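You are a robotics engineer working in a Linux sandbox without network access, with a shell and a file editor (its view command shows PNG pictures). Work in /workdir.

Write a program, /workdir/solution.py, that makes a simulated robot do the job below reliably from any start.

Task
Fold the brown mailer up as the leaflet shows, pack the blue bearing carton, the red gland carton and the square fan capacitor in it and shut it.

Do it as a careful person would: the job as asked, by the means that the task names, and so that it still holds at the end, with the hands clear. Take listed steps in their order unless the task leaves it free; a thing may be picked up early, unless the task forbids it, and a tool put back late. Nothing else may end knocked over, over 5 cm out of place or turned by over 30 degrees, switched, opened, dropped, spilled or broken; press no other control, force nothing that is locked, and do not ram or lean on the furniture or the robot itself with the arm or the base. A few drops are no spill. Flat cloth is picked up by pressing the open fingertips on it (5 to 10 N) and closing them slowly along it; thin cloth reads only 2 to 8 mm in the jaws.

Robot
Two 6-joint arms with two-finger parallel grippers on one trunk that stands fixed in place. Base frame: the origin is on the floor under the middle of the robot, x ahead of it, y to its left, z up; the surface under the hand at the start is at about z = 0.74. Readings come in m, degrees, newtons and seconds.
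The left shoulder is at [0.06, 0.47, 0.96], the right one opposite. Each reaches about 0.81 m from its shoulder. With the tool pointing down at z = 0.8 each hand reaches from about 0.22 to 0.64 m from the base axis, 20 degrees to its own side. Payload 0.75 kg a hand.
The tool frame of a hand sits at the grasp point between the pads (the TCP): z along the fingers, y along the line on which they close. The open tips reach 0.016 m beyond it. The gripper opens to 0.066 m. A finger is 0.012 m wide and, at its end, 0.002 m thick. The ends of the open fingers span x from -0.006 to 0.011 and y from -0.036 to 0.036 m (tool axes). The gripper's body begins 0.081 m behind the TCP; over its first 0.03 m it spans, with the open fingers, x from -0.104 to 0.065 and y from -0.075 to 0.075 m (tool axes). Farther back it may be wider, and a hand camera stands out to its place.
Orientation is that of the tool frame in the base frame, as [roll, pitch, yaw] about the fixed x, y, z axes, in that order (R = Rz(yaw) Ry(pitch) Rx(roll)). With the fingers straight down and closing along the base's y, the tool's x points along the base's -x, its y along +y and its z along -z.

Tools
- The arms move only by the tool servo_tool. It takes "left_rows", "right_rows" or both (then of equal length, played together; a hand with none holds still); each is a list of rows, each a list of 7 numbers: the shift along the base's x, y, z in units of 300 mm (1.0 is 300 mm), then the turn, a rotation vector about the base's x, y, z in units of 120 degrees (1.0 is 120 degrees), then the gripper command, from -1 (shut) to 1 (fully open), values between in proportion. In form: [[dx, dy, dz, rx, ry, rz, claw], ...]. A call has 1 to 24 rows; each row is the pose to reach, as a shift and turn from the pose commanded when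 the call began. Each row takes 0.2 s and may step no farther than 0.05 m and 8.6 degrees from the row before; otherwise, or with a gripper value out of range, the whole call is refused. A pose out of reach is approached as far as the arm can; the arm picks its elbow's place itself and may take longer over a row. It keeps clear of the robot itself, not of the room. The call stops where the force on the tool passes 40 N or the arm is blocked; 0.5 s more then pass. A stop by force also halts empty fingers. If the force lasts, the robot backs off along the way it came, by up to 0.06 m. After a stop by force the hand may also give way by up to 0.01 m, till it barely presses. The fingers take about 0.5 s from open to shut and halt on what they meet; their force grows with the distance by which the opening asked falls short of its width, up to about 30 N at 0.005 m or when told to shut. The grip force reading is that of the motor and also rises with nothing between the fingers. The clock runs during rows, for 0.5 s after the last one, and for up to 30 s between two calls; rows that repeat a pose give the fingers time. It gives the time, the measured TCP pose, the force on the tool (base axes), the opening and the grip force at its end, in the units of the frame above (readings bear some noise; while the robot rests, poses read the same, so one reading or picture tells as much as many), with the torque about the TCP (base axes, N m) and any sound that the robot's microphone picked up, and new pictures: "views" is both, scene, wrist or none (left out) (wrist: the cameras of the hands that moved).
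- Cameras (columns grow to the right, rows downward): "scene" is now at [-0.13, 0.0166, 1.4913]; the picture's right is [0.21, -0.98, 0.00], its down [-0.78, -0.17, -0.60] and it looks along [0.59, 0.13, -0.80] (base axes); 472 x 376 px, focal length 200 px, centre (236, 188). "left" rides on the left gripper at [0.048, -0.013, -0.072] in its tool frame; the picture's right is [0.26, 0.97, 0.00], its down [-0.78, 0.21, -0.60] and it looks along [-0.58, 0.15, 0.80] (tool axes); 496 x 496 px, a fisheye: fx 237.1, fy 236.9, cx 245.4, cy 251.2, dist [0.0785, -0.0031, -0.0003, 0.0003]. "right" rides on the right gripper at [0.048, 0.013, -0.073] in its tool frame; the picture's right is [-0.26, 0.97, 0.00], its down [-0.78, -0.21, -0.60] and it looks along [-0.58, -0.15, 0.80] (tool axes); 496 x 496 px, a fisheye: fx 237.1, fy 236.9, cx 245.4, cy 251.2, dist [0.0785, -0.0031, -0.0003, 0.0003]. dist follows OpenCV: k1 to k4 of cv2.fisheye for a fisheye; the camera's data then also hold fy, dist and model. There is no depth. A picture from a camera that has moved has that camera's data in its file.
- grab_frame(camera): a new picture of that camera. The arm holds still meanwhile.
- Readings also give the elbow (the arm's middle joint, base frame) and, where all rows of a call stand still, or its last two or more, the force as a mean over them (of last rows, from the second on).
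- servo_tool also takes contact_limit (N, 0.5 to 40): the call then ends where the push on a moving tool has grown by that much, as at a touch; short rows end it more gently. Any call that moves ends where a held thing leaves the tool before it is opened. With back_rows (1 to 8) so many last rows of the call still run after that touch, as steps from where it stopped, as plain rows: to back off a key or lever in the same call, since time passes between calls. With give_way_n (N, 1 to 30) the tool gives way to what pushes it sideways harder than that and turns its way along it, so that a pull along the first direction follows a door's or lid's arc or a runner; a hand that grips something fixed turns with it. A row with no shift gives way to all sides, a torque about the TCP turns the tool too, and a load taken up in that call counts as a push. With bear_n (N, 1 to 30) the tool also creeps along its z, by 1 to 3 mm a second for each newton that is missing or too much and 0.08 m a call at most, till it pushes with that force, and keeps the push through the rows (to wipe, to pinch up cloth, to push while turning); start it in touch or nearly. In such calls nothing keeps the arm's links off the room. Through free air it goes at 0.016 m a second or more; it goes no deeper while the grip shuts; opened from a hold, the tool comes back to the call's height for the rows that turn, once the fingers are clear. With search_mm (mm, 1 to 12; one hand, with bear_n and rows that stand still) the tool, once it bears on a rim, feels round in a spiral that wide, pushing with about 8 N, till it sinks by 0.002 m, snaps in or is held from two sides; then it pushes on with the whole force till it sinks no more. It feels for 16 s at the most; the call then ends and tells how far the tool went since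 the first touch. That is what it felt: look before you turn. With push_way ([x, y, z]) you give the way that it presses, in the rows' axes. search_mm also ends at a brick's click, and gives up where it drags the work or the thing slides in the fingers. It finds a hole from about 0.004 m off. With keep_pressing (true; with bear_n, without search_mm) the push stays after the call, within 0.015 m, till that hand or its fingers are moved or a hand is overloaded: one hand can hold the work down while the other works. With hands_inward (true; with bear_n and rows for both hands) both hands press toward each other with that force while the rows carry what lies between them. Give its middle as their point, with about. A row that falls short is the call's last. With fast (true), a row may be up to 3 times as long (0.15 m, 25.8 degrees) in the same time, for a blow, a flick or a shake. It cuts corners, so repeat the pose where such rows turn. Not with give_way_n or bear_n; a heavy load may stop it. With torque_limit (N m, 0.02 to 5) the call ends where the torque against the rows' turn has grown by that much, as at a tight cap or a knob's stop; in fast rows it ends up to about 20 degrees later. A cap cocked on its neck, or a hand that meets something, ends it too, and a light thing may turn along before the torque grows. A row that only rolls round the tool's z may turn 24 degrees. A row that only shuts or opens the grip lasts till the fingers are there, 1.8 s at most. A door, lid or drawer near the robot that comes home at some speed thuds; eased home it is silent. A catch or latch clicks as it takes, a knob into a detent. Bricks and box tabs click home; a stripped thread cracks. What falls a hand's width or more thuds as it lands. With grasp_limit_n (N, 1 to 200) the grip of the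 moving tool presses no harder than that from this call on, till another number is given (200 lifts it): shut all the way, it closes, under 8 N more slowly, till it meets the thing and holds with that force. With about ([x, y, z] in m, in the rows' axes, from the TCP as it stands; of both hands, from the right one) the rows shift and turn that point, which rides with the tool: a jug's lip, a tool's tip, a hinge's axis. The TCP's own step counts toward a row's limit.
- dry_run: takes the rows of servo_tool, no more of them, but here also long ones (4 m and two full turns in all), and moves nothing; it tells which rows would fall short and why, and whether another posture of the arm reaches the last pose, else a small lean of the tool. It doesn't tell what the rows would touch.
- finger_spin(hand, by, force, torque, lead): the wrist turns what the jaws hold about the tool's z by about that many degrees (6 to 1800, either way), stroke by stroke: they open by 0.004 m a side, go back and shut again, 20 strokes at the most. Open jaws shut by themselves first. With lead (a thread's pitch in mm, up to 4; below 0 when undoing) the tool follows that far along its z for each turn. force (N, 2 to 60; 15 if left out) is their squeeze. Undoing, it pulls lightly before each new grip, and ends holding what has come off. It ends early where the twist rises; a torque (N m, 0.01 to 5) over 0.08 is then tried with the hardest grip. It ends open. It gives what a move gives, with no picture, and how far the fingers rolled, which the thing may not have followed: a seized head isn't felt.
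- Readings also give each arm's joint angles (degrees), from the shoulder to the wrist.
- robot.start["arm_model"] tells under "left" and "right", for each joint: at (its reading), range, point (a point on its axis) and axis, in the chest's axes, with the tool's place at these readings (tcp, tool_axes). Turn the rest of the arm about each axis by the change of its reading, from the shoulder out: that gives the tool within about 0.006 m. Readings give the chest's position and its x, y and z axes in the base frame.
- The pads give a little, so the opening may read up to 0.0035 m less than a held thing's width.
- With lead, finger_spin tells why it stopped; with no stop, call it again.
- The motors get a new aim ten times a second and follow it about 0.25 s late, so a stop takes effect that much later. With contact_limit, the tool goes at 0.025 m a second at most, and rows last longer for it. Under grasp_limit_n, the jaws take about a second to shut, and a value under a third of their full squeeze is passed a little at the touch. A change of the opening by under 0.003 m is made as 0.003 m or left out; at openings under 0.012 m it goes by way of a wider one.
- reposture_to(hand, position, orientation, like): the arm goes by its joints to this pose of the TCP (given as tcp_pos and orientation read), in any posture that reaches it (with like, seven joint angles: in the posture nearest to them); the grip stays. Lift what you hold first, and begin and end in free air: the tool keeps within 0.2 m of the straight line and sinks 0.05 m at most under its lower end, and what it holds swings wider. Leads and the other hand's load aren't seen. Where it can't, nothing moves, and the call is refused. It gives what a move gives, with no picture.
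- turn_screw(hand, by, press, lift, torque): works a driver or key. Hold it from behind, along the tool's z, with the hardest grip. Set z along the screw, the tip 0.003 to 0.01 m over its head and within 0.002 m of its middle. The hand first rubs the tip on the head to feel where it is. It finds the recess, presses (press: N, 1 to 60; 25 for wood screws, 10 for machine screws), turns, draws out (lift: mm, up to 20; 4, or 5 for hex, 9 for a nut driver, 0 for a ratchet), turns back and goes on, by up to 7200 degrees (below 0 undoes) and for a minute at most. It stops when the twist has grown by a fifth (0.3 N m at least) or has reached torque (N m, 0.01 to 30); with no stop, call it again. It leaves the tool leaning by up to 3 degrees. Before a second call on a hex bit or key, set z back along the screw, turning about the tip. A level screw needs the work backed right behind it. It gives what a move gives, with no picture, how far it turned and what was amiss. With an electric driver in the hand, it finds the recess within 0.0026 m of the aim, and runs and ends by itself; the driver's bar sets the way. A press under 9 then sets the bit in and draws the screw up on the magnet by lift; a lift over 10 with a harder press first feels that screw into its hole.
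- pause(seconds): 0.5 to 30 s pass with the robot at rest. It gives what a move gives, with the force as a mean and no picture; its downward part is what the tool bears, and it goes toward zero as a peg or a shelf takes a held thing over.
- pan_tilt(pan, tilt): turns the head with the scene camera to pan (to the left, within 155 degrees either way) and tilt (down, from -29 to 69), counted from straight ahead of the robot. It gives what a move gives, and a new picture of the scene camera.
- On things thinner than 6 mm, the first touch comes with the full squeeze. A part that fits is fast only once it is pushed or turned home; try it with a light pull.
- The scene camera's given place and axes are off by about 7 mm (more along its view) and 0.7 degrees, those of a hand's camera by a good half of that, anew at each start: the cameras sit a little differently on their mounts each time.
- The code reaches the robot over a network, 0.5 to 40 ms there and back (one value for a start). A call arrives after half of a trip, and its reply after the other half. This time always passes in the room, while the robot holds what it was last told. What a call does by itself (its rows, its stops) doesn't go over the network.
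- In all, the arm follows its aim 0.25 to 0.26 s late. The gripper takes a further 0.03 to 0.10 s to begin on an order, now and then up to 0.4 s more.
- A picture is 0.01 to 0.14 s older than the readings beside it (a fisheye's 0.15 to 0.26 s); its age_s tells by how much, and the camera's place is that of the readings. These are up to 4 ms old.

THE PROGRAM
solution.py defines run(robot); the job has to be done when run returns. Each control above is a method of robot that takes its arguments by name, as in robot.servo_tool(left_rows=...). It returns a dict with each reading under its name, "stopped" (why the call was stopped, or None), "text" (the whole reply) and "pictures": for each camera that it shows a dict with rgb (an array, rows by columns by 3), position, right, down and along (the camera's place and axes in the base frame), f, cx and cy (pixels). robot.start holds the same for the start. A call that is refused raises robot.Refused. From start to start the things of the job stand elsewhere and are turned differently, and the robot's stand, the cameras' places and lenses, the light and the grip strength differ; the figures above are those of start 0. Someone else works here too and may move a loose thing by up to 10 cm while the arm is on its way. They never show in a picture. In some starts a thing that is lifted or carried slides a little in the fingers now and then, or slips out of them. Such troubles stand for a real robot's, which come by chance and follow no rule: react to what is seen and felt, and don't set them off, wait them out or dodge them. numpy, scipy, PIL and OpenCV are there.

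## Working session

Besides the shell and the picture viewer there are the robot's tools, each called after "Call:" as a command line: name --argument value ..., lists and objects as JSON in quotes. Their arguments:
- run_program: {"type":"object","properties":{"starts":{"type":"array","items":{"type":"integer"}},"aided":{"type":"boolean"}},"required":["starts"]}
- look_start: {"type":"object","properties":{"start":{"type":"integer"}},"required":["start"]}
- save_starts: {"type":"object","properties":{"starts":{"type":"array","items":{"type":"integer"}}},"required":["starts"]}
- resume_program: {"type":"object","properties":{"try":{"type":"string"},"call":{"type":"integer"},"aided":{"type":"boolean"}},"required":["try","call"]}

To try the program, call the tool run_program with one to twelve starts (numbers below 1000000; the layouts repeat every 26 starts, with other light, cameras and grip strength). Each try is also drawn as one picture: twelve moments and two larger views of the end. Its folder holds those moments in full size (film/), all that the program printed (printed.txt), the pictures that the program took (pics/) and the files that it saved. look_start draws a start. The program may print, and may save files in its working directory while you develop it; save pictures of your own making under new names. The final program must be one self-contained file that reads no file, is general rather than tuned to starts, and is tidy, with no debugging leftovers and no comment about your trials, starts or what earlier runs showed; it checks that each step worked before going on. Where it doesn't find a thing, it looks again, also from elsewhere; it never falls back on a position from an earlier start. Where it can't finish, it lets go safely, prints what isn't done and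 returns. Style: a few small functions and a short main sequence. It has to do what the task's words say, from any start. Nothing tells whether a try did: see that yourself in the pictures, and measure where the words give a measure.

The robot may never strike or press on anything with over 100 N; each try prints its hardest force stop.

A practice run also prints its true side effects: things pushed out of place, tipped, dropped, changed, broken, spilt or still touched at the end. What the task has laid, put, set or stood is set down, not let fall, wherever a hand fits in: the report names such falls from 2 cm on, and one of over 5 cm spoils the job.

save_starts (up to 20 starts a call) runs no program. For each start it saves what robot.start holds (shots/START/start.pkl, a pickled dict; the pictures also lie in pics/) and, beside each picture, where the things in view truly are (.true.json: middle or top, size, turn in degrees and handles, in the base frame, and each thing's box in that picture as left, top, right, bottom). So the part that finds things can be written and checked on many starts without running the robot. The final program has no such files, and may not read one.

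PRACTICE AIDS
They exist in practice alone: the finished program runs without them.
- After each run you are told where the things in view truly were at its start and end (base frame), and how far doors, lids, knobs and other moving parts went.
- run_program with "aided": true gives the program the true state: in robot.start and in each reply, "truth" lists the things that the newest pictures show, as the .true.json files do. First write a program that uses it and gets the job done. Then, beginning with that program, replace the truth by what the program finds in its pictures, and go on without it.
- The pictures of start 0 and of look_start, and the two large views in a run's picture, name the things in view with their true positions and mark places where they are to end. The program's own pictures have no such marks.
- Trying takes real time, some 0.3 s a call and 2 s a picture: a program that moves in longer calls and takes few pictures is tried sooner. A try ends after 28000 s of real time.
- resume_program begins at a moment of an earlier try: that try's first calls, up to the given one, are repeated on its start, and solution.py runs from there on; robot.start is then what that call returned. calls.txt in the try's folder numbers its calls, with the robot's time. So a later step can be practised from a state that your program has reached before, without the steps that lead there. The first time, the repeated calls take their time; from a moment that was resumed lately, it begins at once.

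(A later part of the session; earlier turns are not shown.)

```bash
cd /workdir && wc -l *.py && cat lib.py
```

```text
   50 cal1.py
   18 carve.py
   57 dev.py
   20 err1.py
   28 err2.py
   10 err3.py
   23 err4.py
   23 err5.py
   85 fake.py
   57 fing.py
   89 job.py
   56 kin.py
  483 lib.py
   70 model.py
   15 mont.py
   16 rect.py
   29 show.py
   24 solution.py
   11 t1.py
   19 t2.py
    6 t3.py
    9 t4.py
   51 tmpl.py
 1249 total
import numpy as np
import cv2
from scipy.optimize import least_squares
from scipy.spatial.transform import Rotation

inv = np.linalg.inv
norm = np.linalg.norm
HANDS = ('left', 'right')
SIDE = {'left': 1, 'right': -1}
TABLE = 740.0
CARD = 3.0
CARD_COLOUR = np.array([210., 178, 138])

# ---------------------------------------------------------------- rigid motions (mm, degrees)

def turn(vector):
    return cv2.Rodrigues(np.radians(np.asarray(vector, float)))[0]

def turn_of(R):
    return Rotation.from_matrix(R[:3, :3]).as_rotvec(degrees=True)

def pose(R=np.eye(3), p=(0, 0, 0)):
    T = np.eye(4)
    T[:3, :3], T[:3, 3] = R, p
    return T

def nudge(x):
    return pose(turn(x[:3]), x[3:])

def about(point, vector):
    R = turn(vector)
    return pose(R, point - R @ point)

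def apply(T, points):
    return np.asarray(points, float) @ T[:3, :3].T + T[:3, 3]

def unit(v):
    v = np.asarray(v, float)
    return v / (norm(v, axis=-1, keepdims=True) + 1e-12)

def planar(x, y, yaw):
    return pose(turn([0, 0, yaw]), [x, y, TABLE])

def yaw_of(T):
    return np.degrees(np.arctan2(T[1, 0], T[0, 0]))

def blend(A, B, s, point=np.zeros(3)):
    R = turn(turn_of(B[:3, :3] @ A[:3, :3].T) * s) @ A[:3, :3]
    return pose(R, (1 - s) * apply(A, point) + s * apply(B, point) - R @ point)

# ---------------------------------------------------------------- cameras

def project(pic, P):
    if 'dist' not in pic:
        return P[..., :2] / np.maximum(P[..., 2:], 1) * pic['f'] + [pic['cx'], pic['cy']]
    r = np.hypot(P[..., 0], P[..., 1]) + 1e-9
    t = np.arctan2(r, P[..., 2])
    bent = t * np.polyval([*pic['dist'][::-1], 1], t * t)
    return P[..., :2] * (bent / r)[..., None] * [pic['f'], pic['fy']] + [pic['cx'], pic['cy']]

def stated_camera(pic):
    R = Rotation.from_matrix(np.array([pic['right'], pic['down'], pic['along']]).T).as_matrix()
    return pose(R, np.array(pic['position']) * 1000)

def sample(image, px):
    px = px.astype(np.float32)
    return cv2.remap(image, px[..., 0], px[..., 1], cv2.INTER_LINEAR)

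def edge_normals(pic, T, P, tangent, outward):
    at = project(pic, apply(T, P))
    n = unit(project(pic, apply(T, P + tangent)) - at)[:, ::-1] * [1, -1]
    return at, n * np.sign(((project(pic, apply(T, P + outward)) - at) * n).sum(1))[:, None]

def find_steps(image, at, n, reach, gate=None):
    """Where the image falls most steeply along each normal: the places and the heights of the steps."""
    o = np.arange(-reach - 1.5, reach + 1.51, .25)
    line = at[:, None] + o[:, None] * n[:, None]
    s = sample(image, line)
    fall = s[:, :-8] - s[:, 8:]
    if gate is not None:
        fall = fall * gate(line[:, :-8], line[:, 8:])
    i, k = fall[:, 2:-2].argmax(1) + 2, np.arange(len(at))
    a, b, c = fall[k, i - 2], fall[k, i], fall[k, i + 2]
    off = o[i + 4] + np.clip(.25 * (a - c) / (a - 2 * b + c - 1e-6), -.5, .5)
    return at + off[:, None] * n, np.where(abs(off) < reach - .1, b, 0)

# ---------------------------------------------------------------- the mailer

def both_v(half):
    return half + [(u, -v) for u, v in half[::-1]]

def both_u(half):
    return half + [(-u, v) for u, v in half[::-1]]

def blank():
    """Each panel: parent, a point of its crease, the crease's axis, outline (u to the lid, v to the left)."""
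    ear = [(59.5, 95), (59.5, 143), (64, 147.3), (101.5, 147.3), (115.5, 123), (118, 95)]
    wing = [(122.5, 87), (123.5, 97), (128, 107), (139.5, 120), (153, 131), (169, 141), (204, 141), (223, 87)]
    panels = {
        'base': (None, None, None, both_v([(56.5, 98.2), (-56.5, 98.2)])),
        'back': ('base', (56.5, 0), (0, -1), both_v([(56.5, 95), (119.5, 95)])),
        'front': ('base', (-56.5, 0), (0, 1), both_v([(-56.5, 95), (-119.5, 95), (-119.5, 10), (-112.5, 7)])),
        'lid': ('back', (119.5, 0), (0, -1), both_v([(119.5, 87.3), (229.5, 87.3)])),
        'tuck': ('lid', (229.5, 0), (0, -1), both_v([(229.5, 82.7), (268, 82.8), (277, 79.8), (283.3, 73), (286.3, 62)]))}
    for hand, s in SIDE.items():
        for name, parent, v, outline in (
                ('back ear', 'back', 95, ear), ('front ear', 'front', 95, [(-u, v) for u, v in ear]),
                ('wing', 'lid', 87, wing), ('outer', 'base', 98.2, both_u([(58, 98.2), (58, 161.3)])),
                ('top', hand + ' outer', 161.3, both_u([(54.2, 161.3), (54, 168.2)])),
                ('inner', hand + ' top', 168.2, both_u([(54, 168.2), (50.7, 229.7)]))):
            panels[hand + ' ' + name] = (parent, (0, s * v), (s, 0), [(u, s * v) for u, v in outline])
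    return panels

PANELS = blank()
OUTLINES = {name: np.array(p[3], np.float32) for name, p in PANELS.items()}

def panel_frames(angles):
    frames = {'base': np.eye(4)}
    for name, (parent, point, axis, _) in list(PANELS.items())[1:]:
        frames[name] = frames[parent] @ about(np.r_[point, CARD / 2], np.r_[axis, 0] * angles.get(name, 0))
    return frames

def within(outline, p):
    return cv2.pointPolygonTest(outline, (float(p[0]), float(p[1])), False) >= 0

def rim(name, step=4):
    """Points along a panel's outline with their outward normals."""
    q, out = OUTLINES[name], []
    for a, b in zip(q, np.roll(q, -1, 0)):
        n, count = unit([b[1] - a[1], a[0] - b[0]]), int(norm(b - a) / step)
        n *= -1 if within(q, (a + b) / 2 + n * .3) else 1
        out += [[*(a + (b - a) * (k + .5) / count), CARD, *n, 0] for k in range(count)]
    return np.array(out)

FLAT_RIM = np.array([r for name in PANELS for r in rim(name)
                     if not any(within(q, r[:2] + r[3:5] * d) for q in OUTLINES.values() for d in (1, 3, 6))])

def card_shade(rgb):
    """+1 where a picture shows card, -1 where it shows the green top or anything pale, 0 where it can't tell."""
    rgb = cv2.GaussianBlur(rgb, (0, 0), .8)
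    r, g, b = np.log(rgb + 4).transpose(2, 0, 1)
    card = np.clip((r - b - .2) / .08, 0, 1) * (r - g < .4)
    return card - (1 - card) * np.maximum(np.clip((g - r - .04) / .05, 0, 1), rgb.min(2) > 140)

def top_view(pic, camera, centre, size, step, z=TABLE + CARD):
    g = np.arange(-size, size + step / 2, step)
    X, Y = np.meshgrid(centre[0] + g, centre[1] + g, indexing='ij')
    P = np.stack([X, Y, np.full_like(X, z)], -1)
    return sample(pic['rgb'].astype(np.float32), project(pic, apply(inv(camera), P))), P

def search_flat(pic, camera, centre, size, yaws, step=4.):
    """The flat blank's place on the table by its outline against the green top."""
    rgb, P = top_view(pic, camera, centre, size + 320, step)
    tan = card_shade(rgb)
    half, best = int(320 / step), (-np.inf,)
    for yaw in yaws:
        shape = np.zeros((2 * half + 1,) * 2, np.float32)
        for q in OUTLINES.values():
            px = (q @ turn([0, 0, yaw])[:2, :2].T / step + half)[:, ::-1]
            cv2.fillPoly(shape, [np.round(px * 16).astype(np.int32)], 1, shift=4)
        shape -= cv2.GaussianBlur(shape, (0, 0), 20 / step)
        score = cv2.matchTemplate(tan.astype(np.float32), shape, cv2.TM_CCORR) / abs(shape).sum()
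        i, j = np.unravel_index(score.argmax(), score.shape)
        if score[i, j] > best[0]:
            best = score[i, j], planar(*P[i + half, j + half, :2], yaw)
    return best[1], best[0]

def fit_flat(pic, T, reaches=(12, 6, 3, 2), spread=(4, 20)):
    """The flat blank in the camera's frame, from a guess T; with the fit's information matrix and its points."""
    rgb, guess = pic['rgb'].astype(np.float32), T
    red = cv2.GaussianBlur(rgb[..., 0] - .5 * rgb[..., 1], (0, 0), .6)
    lit = cv2.erode((cv2.GaussianBlur(rgb.max(2), (0, 0), 1) > 66).astype(np.float32), np.ones((3, 3)))
    N = FLAT_RIM[:, 3:]
    for reach in reaches:
        P = FLAT_RIM[:, :3].copy()
        P[((inv(T)[:3, 3] - P) * N).sum(1) > 0, 2] = 0
        at, n = edge_normals(pic, T, P, np.cross(N, [0, 0, 1]), N)
        seen, height = find_steps(red, at, n, reach)
        ok = (height > 12) & (sample(lit, (seen + n * 3)[None])[0] > .9)
        def misfit(x):
            U = nudge(x) @ T
            off = U @ inv(guess)
            return np.r_[((project(pic, apply(U, P[ok])) - seen[ok]) * n[ok]).sum(1),
                         turn_of(off) / spread[0] * .3, off[:3, 3] / spread[1] * .3]
        fit = least_squares(misfit, np.zeros(6), loss='cauchy', f_scale=max(.4, reach / 5), diff_step=None)
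        T = nudge(fit.x) @ T
    return T, fit.jac.T @ fit.jac, int((abs(fit.fun[:-6]) < .6).sum())

RIMS = {name: rim(name, 3) for name in PANELS}

def cover(pic, T, frames):
    """The pixels that the mailer covers, with its base at T in the camera's frame."""
    mask = np.zeros(pic['rgb'].shape[:2], np.float32)
    for name, points in RIMS.items():
        for z in (0, CARD):
            P = apply(T @ frames[name], points[:, :3] * [1, 1, z / CARD])
            P = P[P[:, 2] > .2 * norm(P, axis=1)]
            if len(P) > 2:
                cv2.fillPoly(mask, [np.round(project(pic, P) * 16).astype(np.int32)], 1, shift=4)
    return mask

def outline_matches(pic, T, frames, reach):
    """Points of each panel on the mailer's outline, and where the picture shows that outline."""
    rgb, mask, out = pic['rgb'].astype(np.float32), cover(pic, T, frames), {}
    red = cv2.GaussianBlur(rgb[..., 0] - .5 * rgb[..., 1], (0, 0), .6)
    lit = cv2.erode((cv2.GaussianBlur(rgb.max(2), (0, 0), 1) > 60).astype(np.float32), np.ones((3, 3)))
    for name, points in RIMS.items():
        U, P, N = T @ frames[name], points[:, :3].copy(), points[:, 3:]
        eye = inv(U)[:3, 3]
        P[(((eye - P) * N).sum(1) > 0) == (eye[2] > 0), 2] = 0
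        at, n = edge_normals(pic, U, P, np.cross(N, [0, 0, 1]), N)
        seen, height = find_steps(red, at, n, reach)
        free = sample(mask, at[:, None] + n[:, None] * np.array([2, 3.5, 5])[:, None]).max(1) == 0
        ok = free & (height > 12) & (sample(lit, (seen + n * 3)[None])[0] > .9) & (apply(U, P)[:, 2] > 10)
        out[name] = P[ok], seen[ok], n[ok]
    return out

def fit_mailer(views, box, angles, free, reaches=(12, 6, 3, 2), doubt=10):
    """The mailer's place on the table and the angles of the creases named in `free`, from its outline in the views."""
    def state(x):
        return box @ nudge([0, 0, x[2], x[0], x[1], 0]), {**angles, **{name: angles.get(name, 0) + a for name, a in zip(free, x[3:])}}
    def bases(x):
        return [nudge(np.r_[slip, 0, 0, 0]) @ inv(camera) @ state(x)[0] for (_, camera), slip in zip(views, x[3 + len(free):].reshape(-1, 3))]
    def misfit(x):
        frames = panel_frames(state(x)[1])
        return np.concatenate([((project(pic, apply(T @ frames[name], P)) - seen) * n).sum(1) for (pic, _), T, found in zip(views, bases(x), matches)
                               for name, (P, seen, n) in found.items() if len(P)] + [np.zeros(0)])
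    spread = np.r_[doubt, doubt, doubt / 2, np.full(len(free), 15), np.full(3 * len(views), .04)]
    x = np.zeros(len(spread))
    for reach in reaches:
        matches = [outline_matches(pic, T, panel_frames(state(x)[1]), reach) for (pic, _), T in zip(views, bases(x))]
        scale = max(.5, reach / 4)
        x = least_squares(lambda x: np.r_[np.arctan(misfit(x) / scale) * scale, x / spread * .5], x, x_scale=spread, max_nfev=8).x
    return *state(x), int((abs(misfit(x)) < 1).sum())

def search_angle(views, box, angles, name, choices):
    """The angle of one crease at which the mailer best covers the card that the views show."""
    shades = [card_shade(pic['rgb'].astype(np.float32)) for pic, _ in views]
    scores = [sum((cover(pic, inv(camera) @ box, panel_frames({**angles, name: a})) * shade).sum() for (pic, camera), shade in zip(views, shades)) for a in choices]
    return choices[int(np.argmax(scores))]

# ---------------------------------------------------------------- the arms

TIP = np.array([3., 0, 16])
OPEN = 66.
DEAD_BAND = np.array([.2, 1.1, .45, .25, .25, .25])
STIFFNESS = np.array([1.5, 4.6, 6, .3, 1.2, .3])
JOINTS = [0, 1, 3, 4, 5, 6]

def finger_edges(width):
    """Points on the outline of both fingers as the hand's camera sees it, with tangents and outward ways."""
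    out = []
    for s in (1, -1):
        a, b, inner, heel, outer, core = (np.array([x, s * (y + width / 2), z]) for x, y, z in (
            (8, 0, 16), (-1.8, 0, 16), (-23.5, 6, -44.5), (8, 2.1, 16), (16.2, 19.6, -24.5), (2, 4, 0)))
        for p, q, steps in ((a, b, np.linspace(.25, .75, 5)), (b, inner, np.linspace(.08, .9, 14)), (heel, outer, np.linspace(.08, .8, 14))):
            out += [[p + t * (q - p), unit(q - p), (p + t * (q - p) - core) * .1] for t in steps]
    return np.array(out).transpose(1, 0, 2)

class Arm:
    load = borne = np.zeros(3)

    def __init__(self, name, start):
        self.name, self.side = name, SIDE[name]
        model, chest = start['arm_model'][name], np.array(start['chest position'])
        self.zero, self.limits = np.array(model['at'])[JOINTS], np.array(model['range'])[JOINTS]
        self.points, self.axes = (np.array(model['point'])[JOINTS] + chest) * 1000, unit(np.array(model['axis'])[JOINTS])
        self.tool = pose(Rotation.from_matrix(np.array(model['tool_axes']).T).as_matrix(), (model['tcp'] + chest) * 1000)
        self.offsets, self.bias, self.grip = np.zeros(6), np.array([0, -1., 0, 0, 0, 0]), OPEN
        self.read(start)
        self.mount = inv(self.reading) @ stated_camera(start['pictures'][name])
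        self.mount[:3, 3] = 48.3, -12.8 * self.side, -73
        self.command, self.aim, self.trail = self.reading, self.q, np.zeros(6)

    def forward(self, q, jacobian=False):
        T, points, axes = np.eye(4), [], []
        for point, axis, angle in zip(self.points, self.axes, q - self.zero):
            points.append(apply(T, point))
            axes.append(T[:3, :3] @ axis)
            T = T @ about(point, axis * angle)
        T = T @ self.tool
        if jacobian:
            return T, np.vstack([np.transpose(axes), np.radians(np.cross(axes, T[:3, 3] - points).T)])
        return T

    def inverse(self, X, q):
        weights = np.array([3, 3, 3, 1, 1, 1])
        for _ in range(25):
            T, J = self.forward(q, True)
            e, J = np.r_[turn_of(X[:3, :3] @ T[:3, :3].T), X[:3, 3] - T[:3, 3]] * weights, J * weights[:, None]
            if abs(e).max() < .01:
                break
            step = np.linalg.solve(J.T @ J + .01 * np.eye(6), J.T @ e)
            q = np.clip(q + step * min(1, 15 / abs(step).max()), *self.limits.T)
        return q

    def read(self, reply):
        R = Rotation.from_euler('xyz', reply[self.name + '_orientation'], degrees=True).as_matrix()
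        self.reading = pose(R, np.array(reply[self.name + '_tcp_pos']) * 1000)
        self.q = self.inverse(self.reading, np.array(reply[self.name + '_joint angles'])[JOINTS])
        self.width = reply[self.name + '_width'] * 1000

    @property
    def pose(self):
        return self.forward(self.q + self.offsets)

    @property
    def target(self):
        return self.forward(self.aim + self.offsets)

    def fit_mount(self, shots):
        """Find how the camera sits on the hand from the fingers' outline in its pictures."""
        x = np.zeros(6)
        for reach in (16, 8, 4, 2):
            found = []
            for pic, width in shots:
                green = cv2.GaussianBlur(pic['rgb'][..., 1].astype(np.float32), (0, 0), .6)
                P, tangent, outward = finger_edges(width)
                at, n = edge_normals(pic, inv(self.mount @ nudge(x)), P, tangent, outward)
                seen, height = find_steps(-green, at, n, reach, lambda a, b: sample(green, a) < 85)
                found.append((pic, P[height > 15], seen[height > 15], n[height > 15]))
            def misfit(x):
                T = inv(self.mount @ nudge(x))
                return np.concatenate([((project(pic, apply(T, P)) - seen) * n).sum(1) for pic, P, seen, n in found] + [x / [1, 1, 1, 6, 6, 12]])
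            x = least_squares(misfit, x, loss='cauchy', f_scale=max(.4, reach / 5)).x
        self.mount = self.mount @ nudge(x)
        return x

def tool(at, along, across, point=TIP):
    """The hand's pose with its `point` at `at`, the fingers pointing `along` and closing `across`."""
    z = unit(along)
    y = unit(across - z * (z @ across))
    R = np.array([np.cross(y, z), y, z]).T
    return pose(R, at - R @ point)

def hand_at(at, yaw, lean=0, roll=0, point=TIP):
    """Fingers down, leaning by `lean` toward the heading `yaw`, and rolled about themselves."""
    R = turn([0, 0, yaw]) @ turn([0, -lean, 0]) @ np.diag([-1., 1, -1]) @ turn([0, 0, roll])
    return pose(R, at - R @ point)

class Cell:
    def __init__(self, robot):
        self.robot, self.reply = robot, robot.start
        self.arms = {name: Arm(name, robot.start) for name in HANDS}
        self.box, self.scene_fix, self.views, self.angles = None, np.eye(4), [], {}
        self.balance = {name: np.ones(3) for name in ('scene', *HANDS)}

    def take(self, reply):
        self.reply = reply
        for arm in self.arms.values():
            arm.read(reply)

    def jump(self, name, X):
        arm = self.arms[name]
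        arm.aim = arm.inverse(X, arm.q + arm.offsets) - arm.offsets
        arm.command = arm.forward(arm.aim + arm.bias)
        self.take(self.robot.reposture_to(hand=name, position=list(arm.command[:3, 3] / 1000),
                  orientation=list(Rotation.from_matrix(arm.command[:3, :3]).as_euler('xyz', degrees=True)), like=list(np.insert(arm.aim, 2, 0))))

    def move(self, speed=150, hold=2, **paths):
        """Lead the fingertips through poses; a pose may come paired with the opening to reach there."""
        paths = {name: [p if isinstance(p, tuple) else (p, None) for p in (path if isinstance(path, list) else [path])] for name, path in paths.items()}
        last = {name: (self.arms[name].target, self.arms[name].grip) for name in paths}
        steps = {name: [] for name in paths}
        for k in range(max(map(len, paths.values()))):
            legs = {}
            for name, path in paths.items():
                X, grip = path[min(k, len(path) - 1)]
                legs[name] = last[name], (last[name][0] if X is None else X, last[name][1] if grip is None else grip)
                last[name] = legs[name][1]
            count = int(max(max(norm(apply(A, TIP) - apply(B, TIP)) / speed / .2, norm(turn_of(B @ inv(A))) / 5.5, abs(g - h) / 25) for (A, g), (B, h) in legs.values()) + .999) or 1
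            for name, ((A, g), (B, h)) in legs.items():
                steps[name] += [(blend(A, B, s, TIP), g + s * (h - g)) for s in np.arange(1, count + 1) / count]
        return self.play({name: self.commands(self.arms[name], s, hold) for name, s in steps.items()})

    def commands(self, arm, steps, hold):
        """Poses to command so that the joints, which trail by their friction, pass through the steps."""
        out = []
        for X, grip in steps + steps[-1:] * hold:
            q = arm.inverse(X, arm.aim + arm.offsets) - arm.offsets
            arm.trail = np.clip(arm.trail + (q - arm.aim) * 10, -1, 1)
            arm.aim, arm.grip = q, grip
            arm.borne = arm.borne + np.clip(arm.load - arm.borne, -3, 3)
            strain = np.degrees(arm.forward(q, True)[1][3:]).T @ arm.borne / 1000 / STIFFNESS
            out.append((arm.forward(q + arm.trail * DEAD_BAND + arm.bias + strain), grip))
        return out

    def play(self, commands):
        while commands:
            rows = {}
            for name, todo in commands.items():
                arm = self.arms[name]
                rows[name + '_rows'] = [[*(X[:3, 3] - arm.command[:3, 3]) / 300, *turn_of(X @ inv(arm.command)) / 120, float(np.clip(grip / OPEN * 2 - 1, -1, 1))] for X, grip in todo[:24]]
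            self.take(self.robot.servo_tool(**rows))
            odd = [l[:170] for l in self.reply['text'].split('\n') if 'reach' in l or 'stopped' in l or 'sound' in l or 'hear' in l]
            if odd:
                print('   !!', self.reply['t'], odd)
            if self.reply['stopped'] or 'out of reach' in self.reply['text']:
                for name in commands:
                    arm = self.arms[name]
                    arm.command = arm.reading if self.reply['stopped'] else arm.forward(arm.q + arm.bias + arm.trail * DEAD_BAND)
                    arm.aim = arm.q
                return False
            for name, todo in commands.items():
                self.arms[name].command = todo[:24][-1][0]
            commands = {name: todo[24:] for name, todo in commands.items() if todo[24:]}
        return True

    def go(self, speed=150, within=1.5, **paths):
        """Move through free air, and make up for what the soft joints fall short."""
        done = self.move(speed, **paths)
        goals = {name: self.arms[name].target for name in paths}
        for _ in range(3):
            for name in goals if done else ():
                arm = self.arms[name]
                if hasattr(self, 'lags'):
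                    self.lags.append((name, arm.aim, arm.q, arm.trail, arm.bias))
                arm.bias = arm.bias + np.clip(arm.aim - arm.q, -1, 1) * .8 * (abs(arm.trail) > .9)
            goals = {name: X for name, X in goals.items() if norm(apply(X, TIP) - apply(self.arms[name].pose, TIP)) > within}
            if not done or not goals:
                break
            for name in goals:
                self.arms[name].aim = self.arms[name].q
            done = self.move(**goals)
        return done

    def grab(self, name):
        pic = self.robot.grab_frame(camera=name)['pictures'][name]
        return {**pic, 'rgb': (pic['rgb'] * self.balance[name]).astype(np.float32)}

    def rebalance(self, name, pic, T):
        """Take the colour cast out of a camera's later pictures, by the colour that the flat blank has in this one."""
        card = (cv2.erode(cover(pic, T, panel_frames({})), np.ones((5, 5))) > 0) & (card_shade(pic['rgb']) > .5)
        self.balance[name] = self.balance[name] * CARD_COLOUR / np.median(pic['rgb'][card], 0)

    def camera(self, name, pic):
        if name == 'scene':
            return stated_camera(pic) @ self.scene_fix
        return self.arms[name].pose @ self.arms[name].mount

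    def look(self, cameras, free=(), search={}):
        """Take pictures and bring the mailer's place, and the creases named, up to date."""
        views = [(pic, self.camera(name, pic)) for name in cameras for pic in [self.grab(name)]]
        for name, choices in search.items():
            self.box = fit_mailer(views, self.box, self.angles, [])[0]
            self.angles[name] = search_angle(views, self.box, self.angles, name, choices)
        self.box, self.angles, count = fit_mailer(views, self.box, self.angles, [*free, *search])
        self.seen = views
        return count

    def survey(self, stations):
        """Look at the flat blank from several stations and fit the joints' zero errors to what is seen."""
        for k, (at, yaw, lean, roll) in enumerate(stations):
            self.go(within=30, **{name: hand_at([at[0] + self.box[0, 3], s * at[1] + self.box[1, 3], TABLE + at[2]], s * yaw, lean, s * roll) for name, s in SIDE.items()})
            pics = {name: self.grab(name) for name in HANDS}
            for name, pic in pics.items():
                arm = self.arms[name]
                if not any(v[0] == name for v in self.views):
                    print('mount', arm.fit_mount([(pic, arm.width)]))
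                camera = self.camera(name, pic)
                guess, score = search_flat(pic, camera, self.box[:2, 3], 40, yaw_of(self.box) + np.arange(-10, 11, 2))
                T, information, count = fit_flat(pic, inv(camera) @ guess)
                print(name, round(score, 2), count)
                if count > 70:
                    if not any(v[0] == name for v in self.views):
                        self.rebalance(name, pic, T)
                    self.views.append((name, arm.q, T, information))
        self.adjust()

    def adjust(self):
        start = np.r_[self.arms['left'].offsets, self.arms['right'].offsets, self.box[:2, 3], yaw_of(self.box)]
        slack = np.diag(np.square([.12, .12, .12, .6, .6, .6]))
        def misfit(x):
            out = [x[:12] / np.tile([1, 1, 1, 2, 2, 4], 2)]
            for name, q, T, information in self.views:
                arm = self.arms[name]
                off = inv(arm.forward(q + (x[:6] if name == 'left' else x[6:12])) @ arm.mount) @ planar(*x[12:]) @ inv(T)
                out.append(np.linalg.cholesky(inv(inv(information) * .3 + slack)).T @ np.r_[turn_of(off), off[:3, 3]])
            return np.concatenate(out)
        fit = least_squares(misfit, start, loss='soft_l1', f_scale=2)
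        x = fit.x
        self.arms['left'].offsets, self.arms['right'].offsets, self.box = x[:6], x[6:12], planar(*x[12:])
        print('adjust', x, np.std(fit.fun[12:]))
```

```bash
cd /workdir && cat job.py dev.py solution.py fake.py show.py
```

```text
from dev import *
OTHER = {'left': 'right', 'right': 'left'}
UP = np.array([0, 0, 1.])

def finger(s, width=OPEN):
    """The tip of the finger that lies lowest when hand s leans in from its side."""
    return TIP + [0, s * width / 2, 0]

def from_side(c, hand, at, lean, point=TIP, roll=-90):
    s = SIDE[hand]
    return c.box @ hand_at(at, -90 * s, lean, roll * s, point)

def rise(c, height=90, **grips):
    paths = {}
    for hand, grip in grips.items():
        X, c.arms[hand].load = c.arms[hand].target, np.zeros(3)
        paths[hand] = [X, X, X, pose(p=[0, 0, height]) @ X] + [(None, grip)] * (grip is not None)
    c.move(**paths)

def stand_by(c, hand):
    c.move(**{hand: from_side(c, hand, [20, SIDE[hand] * 150, 130], 35)})

def hold_down(c, hand, u, v, lean=20, force=12):
    c.move(**{hand: (from_side(c, hand, [u, v, 75], lean), 0)})
    c.go(**{hand: from_side(c, hand, [u, v, 8], lean)})
    c.move(30, 0, **{hand: from_side(c, hand, [u, v, 2.5], lean)})
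    c.arms[hand].load = -force * UP
    c.move(hold=4, **{hand: (None, None)})

def arc(hinge, outward, radius, angle):
    a = np.radians(angle)
    return np.r_[hinge, CARD / 2] + radius * (np.cos(a) * np.r_[outward, 0] + np.sin(a) * UP)

def pry_up(c, hand, name, hinge, outward, length, place):
    at = lambda r, a: place(arc(hinge, outward, r, a))
    c.move(**{hand: (at(length + 60, 35), OPEN)})
    c.go(**{hand: at(length + 12, 8)})
    n = c.look([hand]); say('look', n, c.box[:2, 3], yaw_of(c.box))
    c.go(40, .5, **{hand: at(length + 4, 3)})
    c.go(20, .4, **{hand: at(length + 4, 1.2)})
    say('hover', apply(inv(c.box) @ c.arms[hand].pose, finger(SIDE[hand])))
    c.move(20, 0, **{hand: [at(length, 1.2), at(length - 3, 1.2)] + [at(length - 3, a) for a in (5, 12, 20, 28, 36, 45)]})
    snap(c, 'lift', (hand,))
    c.move(60, **{hand: [at(length + 8, 42), at(length + 12, 8)]})
    n = c.look([hand], search={name: np.arange(0, 50, 5)}); say('look', n, c.box[:2, 3], yaw_of(c.box), c.angles[name], truth(c))

def fold_over(c, hand, name, hinge, outward, length, place):
    at = lambda r, a: place(arc(hinge, outward, r, a))
    pry_up(c, hand, name, hinge, outward, length, place)
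    c.move(60, **{hand: [at(length - 8, 6)] + [at(r * length, a) for r, a in ((.85, 30), (.8, 60), (.75, 90), (.75, 120), (.75, 150), (.75, 174))]})
    snap(c, 'press', (hand,))
    c.move(**{hand: [at(1.2 * length, 140), at(1.5 * length, 90), at(length + 60, 35)]})
    n = c.look([hand], search={name: np.arange(0, 110, 10)}); say('look', n, c.box[:2, 3], yaw_of(c.box), c.angles[name])
    snap(c, 'free', (hand,))

def crease_side_flap(c, hand, part, u, hinge, edge):
    s = SIDE[hand]
    hold_down(c, OTHER[hand], u, -35 * s)
    fold_over(c, hand, hand + ' ' + part, (u, s * hinge), (0, s), edge - hinge, lambda p: from_side(c, hand, p, 58, finger(s)))
    stand_by(c, hand)
    rise(c, 80, **{OTHER[hand]: None})

def wall_arc(sign, v, radius, angle):
    return arc((sign * 56.5, v), (sign, 0), radius, angle)

def overbend_front(c, hand='left'):
    s = SIDE[hand]
    place = lambda p: from_side(c, hand, p, 58, finger(s))
    hold_down(c, OTHER[hand], 25, -35 * s)
    pry_up(c, hand, hand + ' front ear', (-92, s * 95), (0, s), 52.3, place)
    c.move(60, **{hand: [place(p) for p in ([-92, s * 138, 7], [-95, s * 104, 10], wall_arc(-1, s * 104, 42, 25), wall_arc(-1, s * 104, 42, 45))]})
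    snap(c, 'ear', (hand, 'scene'))
    c.move(60, **{hand: place([-90, s * 80, 13])})
    snap(c, 'under', (hand, 'scene'))
    c.move(60, **{hand: [place(wall_arc(-1, s * 80, 45, a) + [-5 * np.sin(np.radians(a)), 0, 0]) for a in (45, 70, 90)]})
    snap(c, 'up', (hand, 'scene'))
    c.move(60, **{hand: [place(wall_arc(-1, s * 78, 45, a) + [-5 * np.sin(np.radians(a)), 0, 0]) for a in (110, 130, 150, 175)]})
    snap(c, 'press', (hand, 'scene'))
    c.move(**{hand: [place(wall_arc(-1, s * 90, 70, 135)), place([-60, s * 150, 90])]})
    c.angles['front'] = 90
    snap(c, 'free', (hand, 'scene'))

def startup(c, robot):
    pic = c.grab('scene')
    c.box, score = search_flat(pic, stated_camera(pic), [330, 30], 220, np.arange(-50, 51, 3))
    c.rebalance('scene', pic, inv(stated_camera(pic)) @ c.box)
    for h, s in SIDE.items():
        c.jump(h, hand_at([c.box[0, 3] + 40, c.box[1, 3] + s * 160, TABLE + 170], -40 * s, -10))
    c.survey([([50,150,160],-30,-15,0),([-10,150,105],-60,0,0),([100,170,100],-100,0,0),([10,140,80],-100,45,0),([70,150,80],-10,-15,0),([40,130,80],-80,10,-60)])
import pickle, glob, os, numpy as np
from lib import *
np.set_printoptions(suppress=True,precision=1,linewidth=200)
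class Rec:
    """wraps the robot: counts calls, keeps a log"""
    def __init__(s,robot,n=0): s._r=robot; s.n=n; s.start=robot.start; s.Refused=robot.Refused; s.log=[]; s.truth=None
    def __getattr__(s,k):
        f=getattr(s._r,k)
        def g(**a):
            r=f(**a); s.n+=1
            if r.get('truth'): s.truth=r['truth']
            return r
        return g
def key(r): return (round(r['t'],1),tuple(r['left_joint angles']),tuple(r['right_joint angles']))
def mark(c,name):
    rob=c.robot; c.take(rob.pause(seconds=.5)); c.robot=None
    pickle.dump((key(c.reply),rob.n,c),open(f'ck_{name}.pkl','wb')); c.robot=rob
    print('MARK',name,'call',rob.n,'t',c.reply['t'])
def begin(robot):
    if robot.start['t']<0.01: return Cell(Rec(robot)),None
    for f in sorted(glob.glob('/workdir/runs/*/ck_*.pkl'),reverse=True):
        k,n,c=pickle.load(open(f,'rb'))
        if abs(k[0]-robot.start['t'])<.25 and np.allclose(k[1]+k[2],key(robot.start)[1]+key(robot.start)[2],atol=.25):
            c.robot=Rec(robot,n); print('resumed',f); return c,os.path.basename(f)[3:-4]
    raise Exception('no checkpoint',key(robot.start))
SH={'brown mailer ':'','left ':'L','right ':'R',' wall':'',' ear':'E','lid wing':'wing',' flap':'','wall ':''}
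def truth(c):
    out={}
    for t in c.robot.truth or []:
        n=t['name']
        if 'now' in t:
            for a,b in SH.items(): n=n.replace(a,b)
            out[n]=t['now']
        elif n=='brown mailer': out['box']=(t['centre'],t['yaw']+90,t['tilt'])
    return out
def tipof(c,h): return apply(inv(c.box)@c.arms[h].pose,TIP)
def snap(c,tag,cams=('scene',)):
    T={}; pics={}
    for cam in cams:
        pic=c.grab(cam); T.update(truth(c)); pics[cam]=(pic,c.camera(cam,pic))
    c.nsnap=getattr(c,'nsnap',0)+1
    pickle.dump((pics,c.box,{h:(a.pose,a.width) for h,a in c.arms.items()},T,dict(c.angles)),open(f'snap_{c.nsnap:03d}_{tag}.pkl','wb'))
    print(tag,'L',tipof(c,'left'),round(c.arms['left'].width,1),'R',tipof(c,'right'),round(c.arms['right'].width,1),' '.join(f'{k}={v}' for k,v in T.items() if k=='box' or abs(v)>1))
    return T
def say(*a): print(*[round(float(x),1) if isinstance(x,(float,np.floating)) else x for x in a])
LOG=[]
_take=Cell.take
def take(self,reply):
    _take(self,reply)
    if hasattr(self,'pending'): LOG.append({h:(a.inverse(self.pending.get(h,a.command),a.q),a.q,reply[h+'_contact_force'],reply[h+'_moment'],a.aim,reply.get(h+'_mean force')) for h,a in self.arms.items()})
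Cell.take=take
_play=Cell.play
def play(self,commands):
    self.pending={h:t[-1][0] for h,t in commands.items()}
    n=len(LOG); r=_play(self,commands); del LOG[n:-1]; del self.pending
    return r
Cell.play=play
import sys; sys.path.insert(0,'/workdir')
from job import *
def where(c,h,tag):
    if 'fake' in sys.argv[0]: return
    o=OTHER[h]; p=apply(inv(c.box)@c.arms[h].pose,finger(SIDE[h])); t=apply(inv(c.box)@c.arms[h].target,finger(SIDE[h]))
    say(tag,p-t,'z',p[2],'r',np.hypot(abs(p[1])-95,p[2]-1.5),np.array(c.reply[h+'_contact_force']).round())
def run(robot):
    c,at=begin(robot)
    stand_by(c,'left'); stand_by(c,'right')
    for hand in ('right','left'):
      for part,u,uh in (('back',83,83),('front',-83,-83)):
        s=SIDE[hand]; length=52.3; name=hand+' '+part+' ear'
        hold_down(c,OTHER[hand],uh,-35*s)
        at=lambda r,a,dz=0:from_side(c,hand,arc((u,95*s),(0,s),r,a)+UP*dz,58,finger(s))
        c.move(**{hand: (at(length + 60, 35), OPEN)})
        c.go(**{hand: at(length + 12, 8)})
        n = c.look([hand]); say(name, n, c.box[:2, 3], yaw_of(c.box),c.reply[OTHER[hand]+'_contact_force'])
        c.go(40, .5, **{hand: at(length + 6, 3)})
        c.go(20, .4, **{hand: at(length + 3, 0, .9)}); where(c,hand,'hover')
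        for r,a,dz in ((-2,0,.9),(-7,0,.9),(-8,8,0),(-8,20,0),(-8,45,0)):
            c.move(20,0,**{hand:at(length+r,a,dz)}); where(c,hand,a)
        c.move(60, **{hand: [at(length + 8, 42), at(length + 12, 8)]})
        n = c.look([hand], search={name: np.arange(0, 50, 5)}); say('look', n, c.box[:2, 3], yaw_of(c.box), c.angles[name],{k:v for k,v in truth(c).items() if k=='box' or v>1})
        c.move(**{hand: at(length + 60, 35)}); stand_by(c,hand); rise(c,80,**{OTHER[hand]:None}); stand_by(c,OTHER[hand])
"""offline kinematic check of solution.run from a checkpoint"""
import sys,pickle,glob,numpy as np,lib,dev
from lib import *
def boxpts(x,y,z,n=4): return np.stack(np.meshgrid(np.linspace(*x,n),np.linspace(*y,2*n),np.linspace(*z,n)),-1).reshape(-1,3)
def parts(w,side):
    F=[]
    for s in (1,-1):
        sec=np.array([[16,-2,8,0,2],[-20,-15,16,3.6,19],[-40,-22,24,5.6,25],[-55,-27,30,6,27],[-72,-27,30,6,28]],float)
        for z in np.arange(16,-73,-4):
            x0,x1,y0,y1=[np.interp(-z,-sec[:,0],sec[:,k]) for k in (1,2,3,4)]
            F+=[[x,s*(y+w/2),z] for x in np.linspace(x0,x1,4) for y in (y0,y1)]
    return {'finger':np.array(F),'rail':boxpts((-38,30),(-76,76),(-103,-72),6),'fish':boxpts((30,66),(-13*side-18,-13*side+18),(-92,-70)),
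            'd405':np.vstack([boxpts((-113,-60),(-22,22),(-135,-94)),boxpts((-60,-38),(-22,22),(-115,-95))]),'wrist':boxpts((-37,37),(-30,30),(-230,-103),5)}
def panel_gap(P,name):
    q=OUTLINES[name]; near=np.flatnonzero(abs(P[:,2]-1.5)<25)
    if not len(near): return 99
    d=np.array([-cv2.pointPolygonTest(q,(float(P[i,0]),float(P[i,1])),True) for i in near])
    return np.hypot(np.maximum(d,0),np.maximum(abs(P[near,2]-1.5)-1.5,0)).min()
def gaps(box,angles,X,w,side,skip=0):
    out={}; F=panel_frames(angles)
    for k,P in parts(w,side).items():
        P=P[P[:,2]<16-skip]
        for n in PANELS:
            g=panel_gap(apply(inv(box@F[n])@X,P),n)
            if g<8: out[k+'/'+n]=round(g)
    return out
class FakeRobot:
    n=0; truth=[dict(name='brown mailer',centre=0,yaw=0,tilt=0)]
    def pause(s,**k): return None
def install(c,verbose=False):
    from scipy.spatial import cKDTree
    st={'t':0}
    def commands(self,arm,steps,hold):
        out=[]
        for X,grip in steps:
            q=arm.inverse(X,arm.aim+arm.offsets)-arm.offsets
            out.append((X,grip,q,abs(q-arm.aim).max())); arm.aim,arm.grip=q,grip
        return out
    def play(self,cmds):
        import traceback
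        fr=[f for f in traceback.extract_stack() if f.filename.endswith(('job.py','solution.py'))][-1]
        warn={}
        def note(k,v,lo=True):
            warn[k]=round(float((min if lo else max)(warn.get(k,v),v)))
        for i in range(len(next(iter(cmds.values())))):
            st['t']+=.2; pts={}
            for h,a in self.arms.items():
                if h in cmds:
                    X,g,q,dq=cmds[h][i]; a.q=q; a.width=g; e=norm((a.pose-X)[:3,3])+norm(turn_of(a.pose@inv(X)))
                    if e>1: note(h[0]+' IK',e,0)
                    if abs(q[4])<12: note(h[0]+' q6',abs(q[4]))
                    if dq>14: note(h[0]+' dq',dq,0)
                    m=np.minimum(q-a.limits[:,0],a.limits[:,1]-q)
                    if m.min()<4: note(h[0]+f' lim{m.argmin()}',m.min())
                pts[h]={k:apply(a.pose,P) for k,P in parts(a.width,a.side).items()}
                if h in cmds:
                    for k,P in pts[h].items():
                        if k!='finger' and P[:,2].min()<TABLE+9: note(h[0]+' table '+k,P[:,2].min()-TABLE)
                        d=np.hypot(np.maximum(P[:,0]-170,0),np.maximum(P[:,2]-830,0)).min()
                        if d<15: note(h[0]+' plate '+k,d)
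                    if verbose:
                        for k,g in gaps(self.box,self.angles,a.pose,a.width,a.side,25).items(): note(h[0]+' '+k,g)
            d=cKDTree(np.vstack(list(pts['left'].values()))).query(np.vstack(list(pts['right'].values())))[0].min()
            if d<25: note('hands',d)
        if warn: print(f'  {fr.name}:{fr.lineno}',warn)
        return True
    def jump(self,name,X):
        a=self.arms[name]; a.aim=a.q=a.inverse(X,a.q+a.offsets)-a.offsets
    def look(self,cams,free=(),search={}):
        for k,v in search.items(): self.angles[k]=v[-2] if v[-1]>60 else v[len(v)//2]
        return 200
    Cell.commands,Cell.play,Cell.jump,Cell.look=commands,play,jump,look
    Cell.go=lambda self,speed=150,within=1.5,**p:self.move(speed,**p)
    Cell.take=lambda self,r:None
    dev.snap=lambda *a,**k:{}
    dev.mark=lambda c,n:print('MARK',n,round(st['t']))
    dev.say=lambda *a:None
    c.robot=FakeRobot()
    for a in c.arms.values(): a.q=a.aim
if __name__=='__main__':
    f=sorted(glob.glob(f'runs/*/ck_{sys.argv[1]}.pkl'))[-1]; c=pickle.load(open(f,'rb'))[2]
    install(c,'-v' in sys.argv)
    if '-b' in sys.argv: c.box=planar(*eval(sys.argv[sys.argv.index('-b')+1]))
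    dev.begin=lambda r:(c,sys.argv[1])
    import solution; solution.run(c.robot)
import sys,glob,pickle,numpy as np,cv2
from PIL import Image
from lib import *
def wire(im,pic,cam,box,ang,k):
    F=panel_frames(ang)
    for n,q in OUTLINES.items():
        for a,b in zip(q,np.roll(q,-1,0)):
            Q=np.c_[np.linspace(a,b,8),np.full(8,1.5)]
            cv2.polylines(im,[(((project(pic,apply(inv(cam)@box@F[n],Q))+.5)*k-.5)*16).astype(np.int32)],False,(255,0,255),1,cv2.LINE_AA,4)
def show(run,sel=None,cols=4,size=400,cams=None,out='v/a.png'):
    ims=[]
    for f in sorted(glob.glob(f'runs/{run}*/snap_*.pkl')):
        n=int(f.split('snap_')[1][:3])
        if sel and n not in sel: continue
        pics,box,arms,T,ang=pickle.load(open(f,'rb'))
        for cam,(pic,C) in pics.items():
            if cams and cam not in cams: continue
            im=pic['rgb']
            if cam=='scene':
                x,y=project(pic,apply(inv(C)@box,[30,0,40])).astype(int); r=int(pic['f']*.3)
                im=cv2.copyMakeBorder(im,200,200,200,200,0)[y-r+200:y+r+200,x-r+200:x+r+200]
            else: im=im[::-1,::-1]
            im=cv2.resize(np.ascontiguousarray(im),(size,size),interpolation=cv2.INTER_CUBIC if im.shape[0]<size else cv2.INTER_AREA)
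            cv2.putText(im,f.split('snap_')[1][:-4]+' '+cam[0],(2,12),0,.45,(255,255,0)); ims.append(im)
    ims+=[np.zeros_like(ims[0])]*(-len(ims)%cols)
    Image.fromarray(np.vstack([np.hstack(ims[i:i+cols]) for i in range(0,len(ims),cols)])).save(out)
if __name__=='__main__':
    a=sys.argv+[None]*5
    show(a[1],eval(a[2]) if a[2] else None,int(a[3] or 4),int(a[4] or 400),a[5])
```

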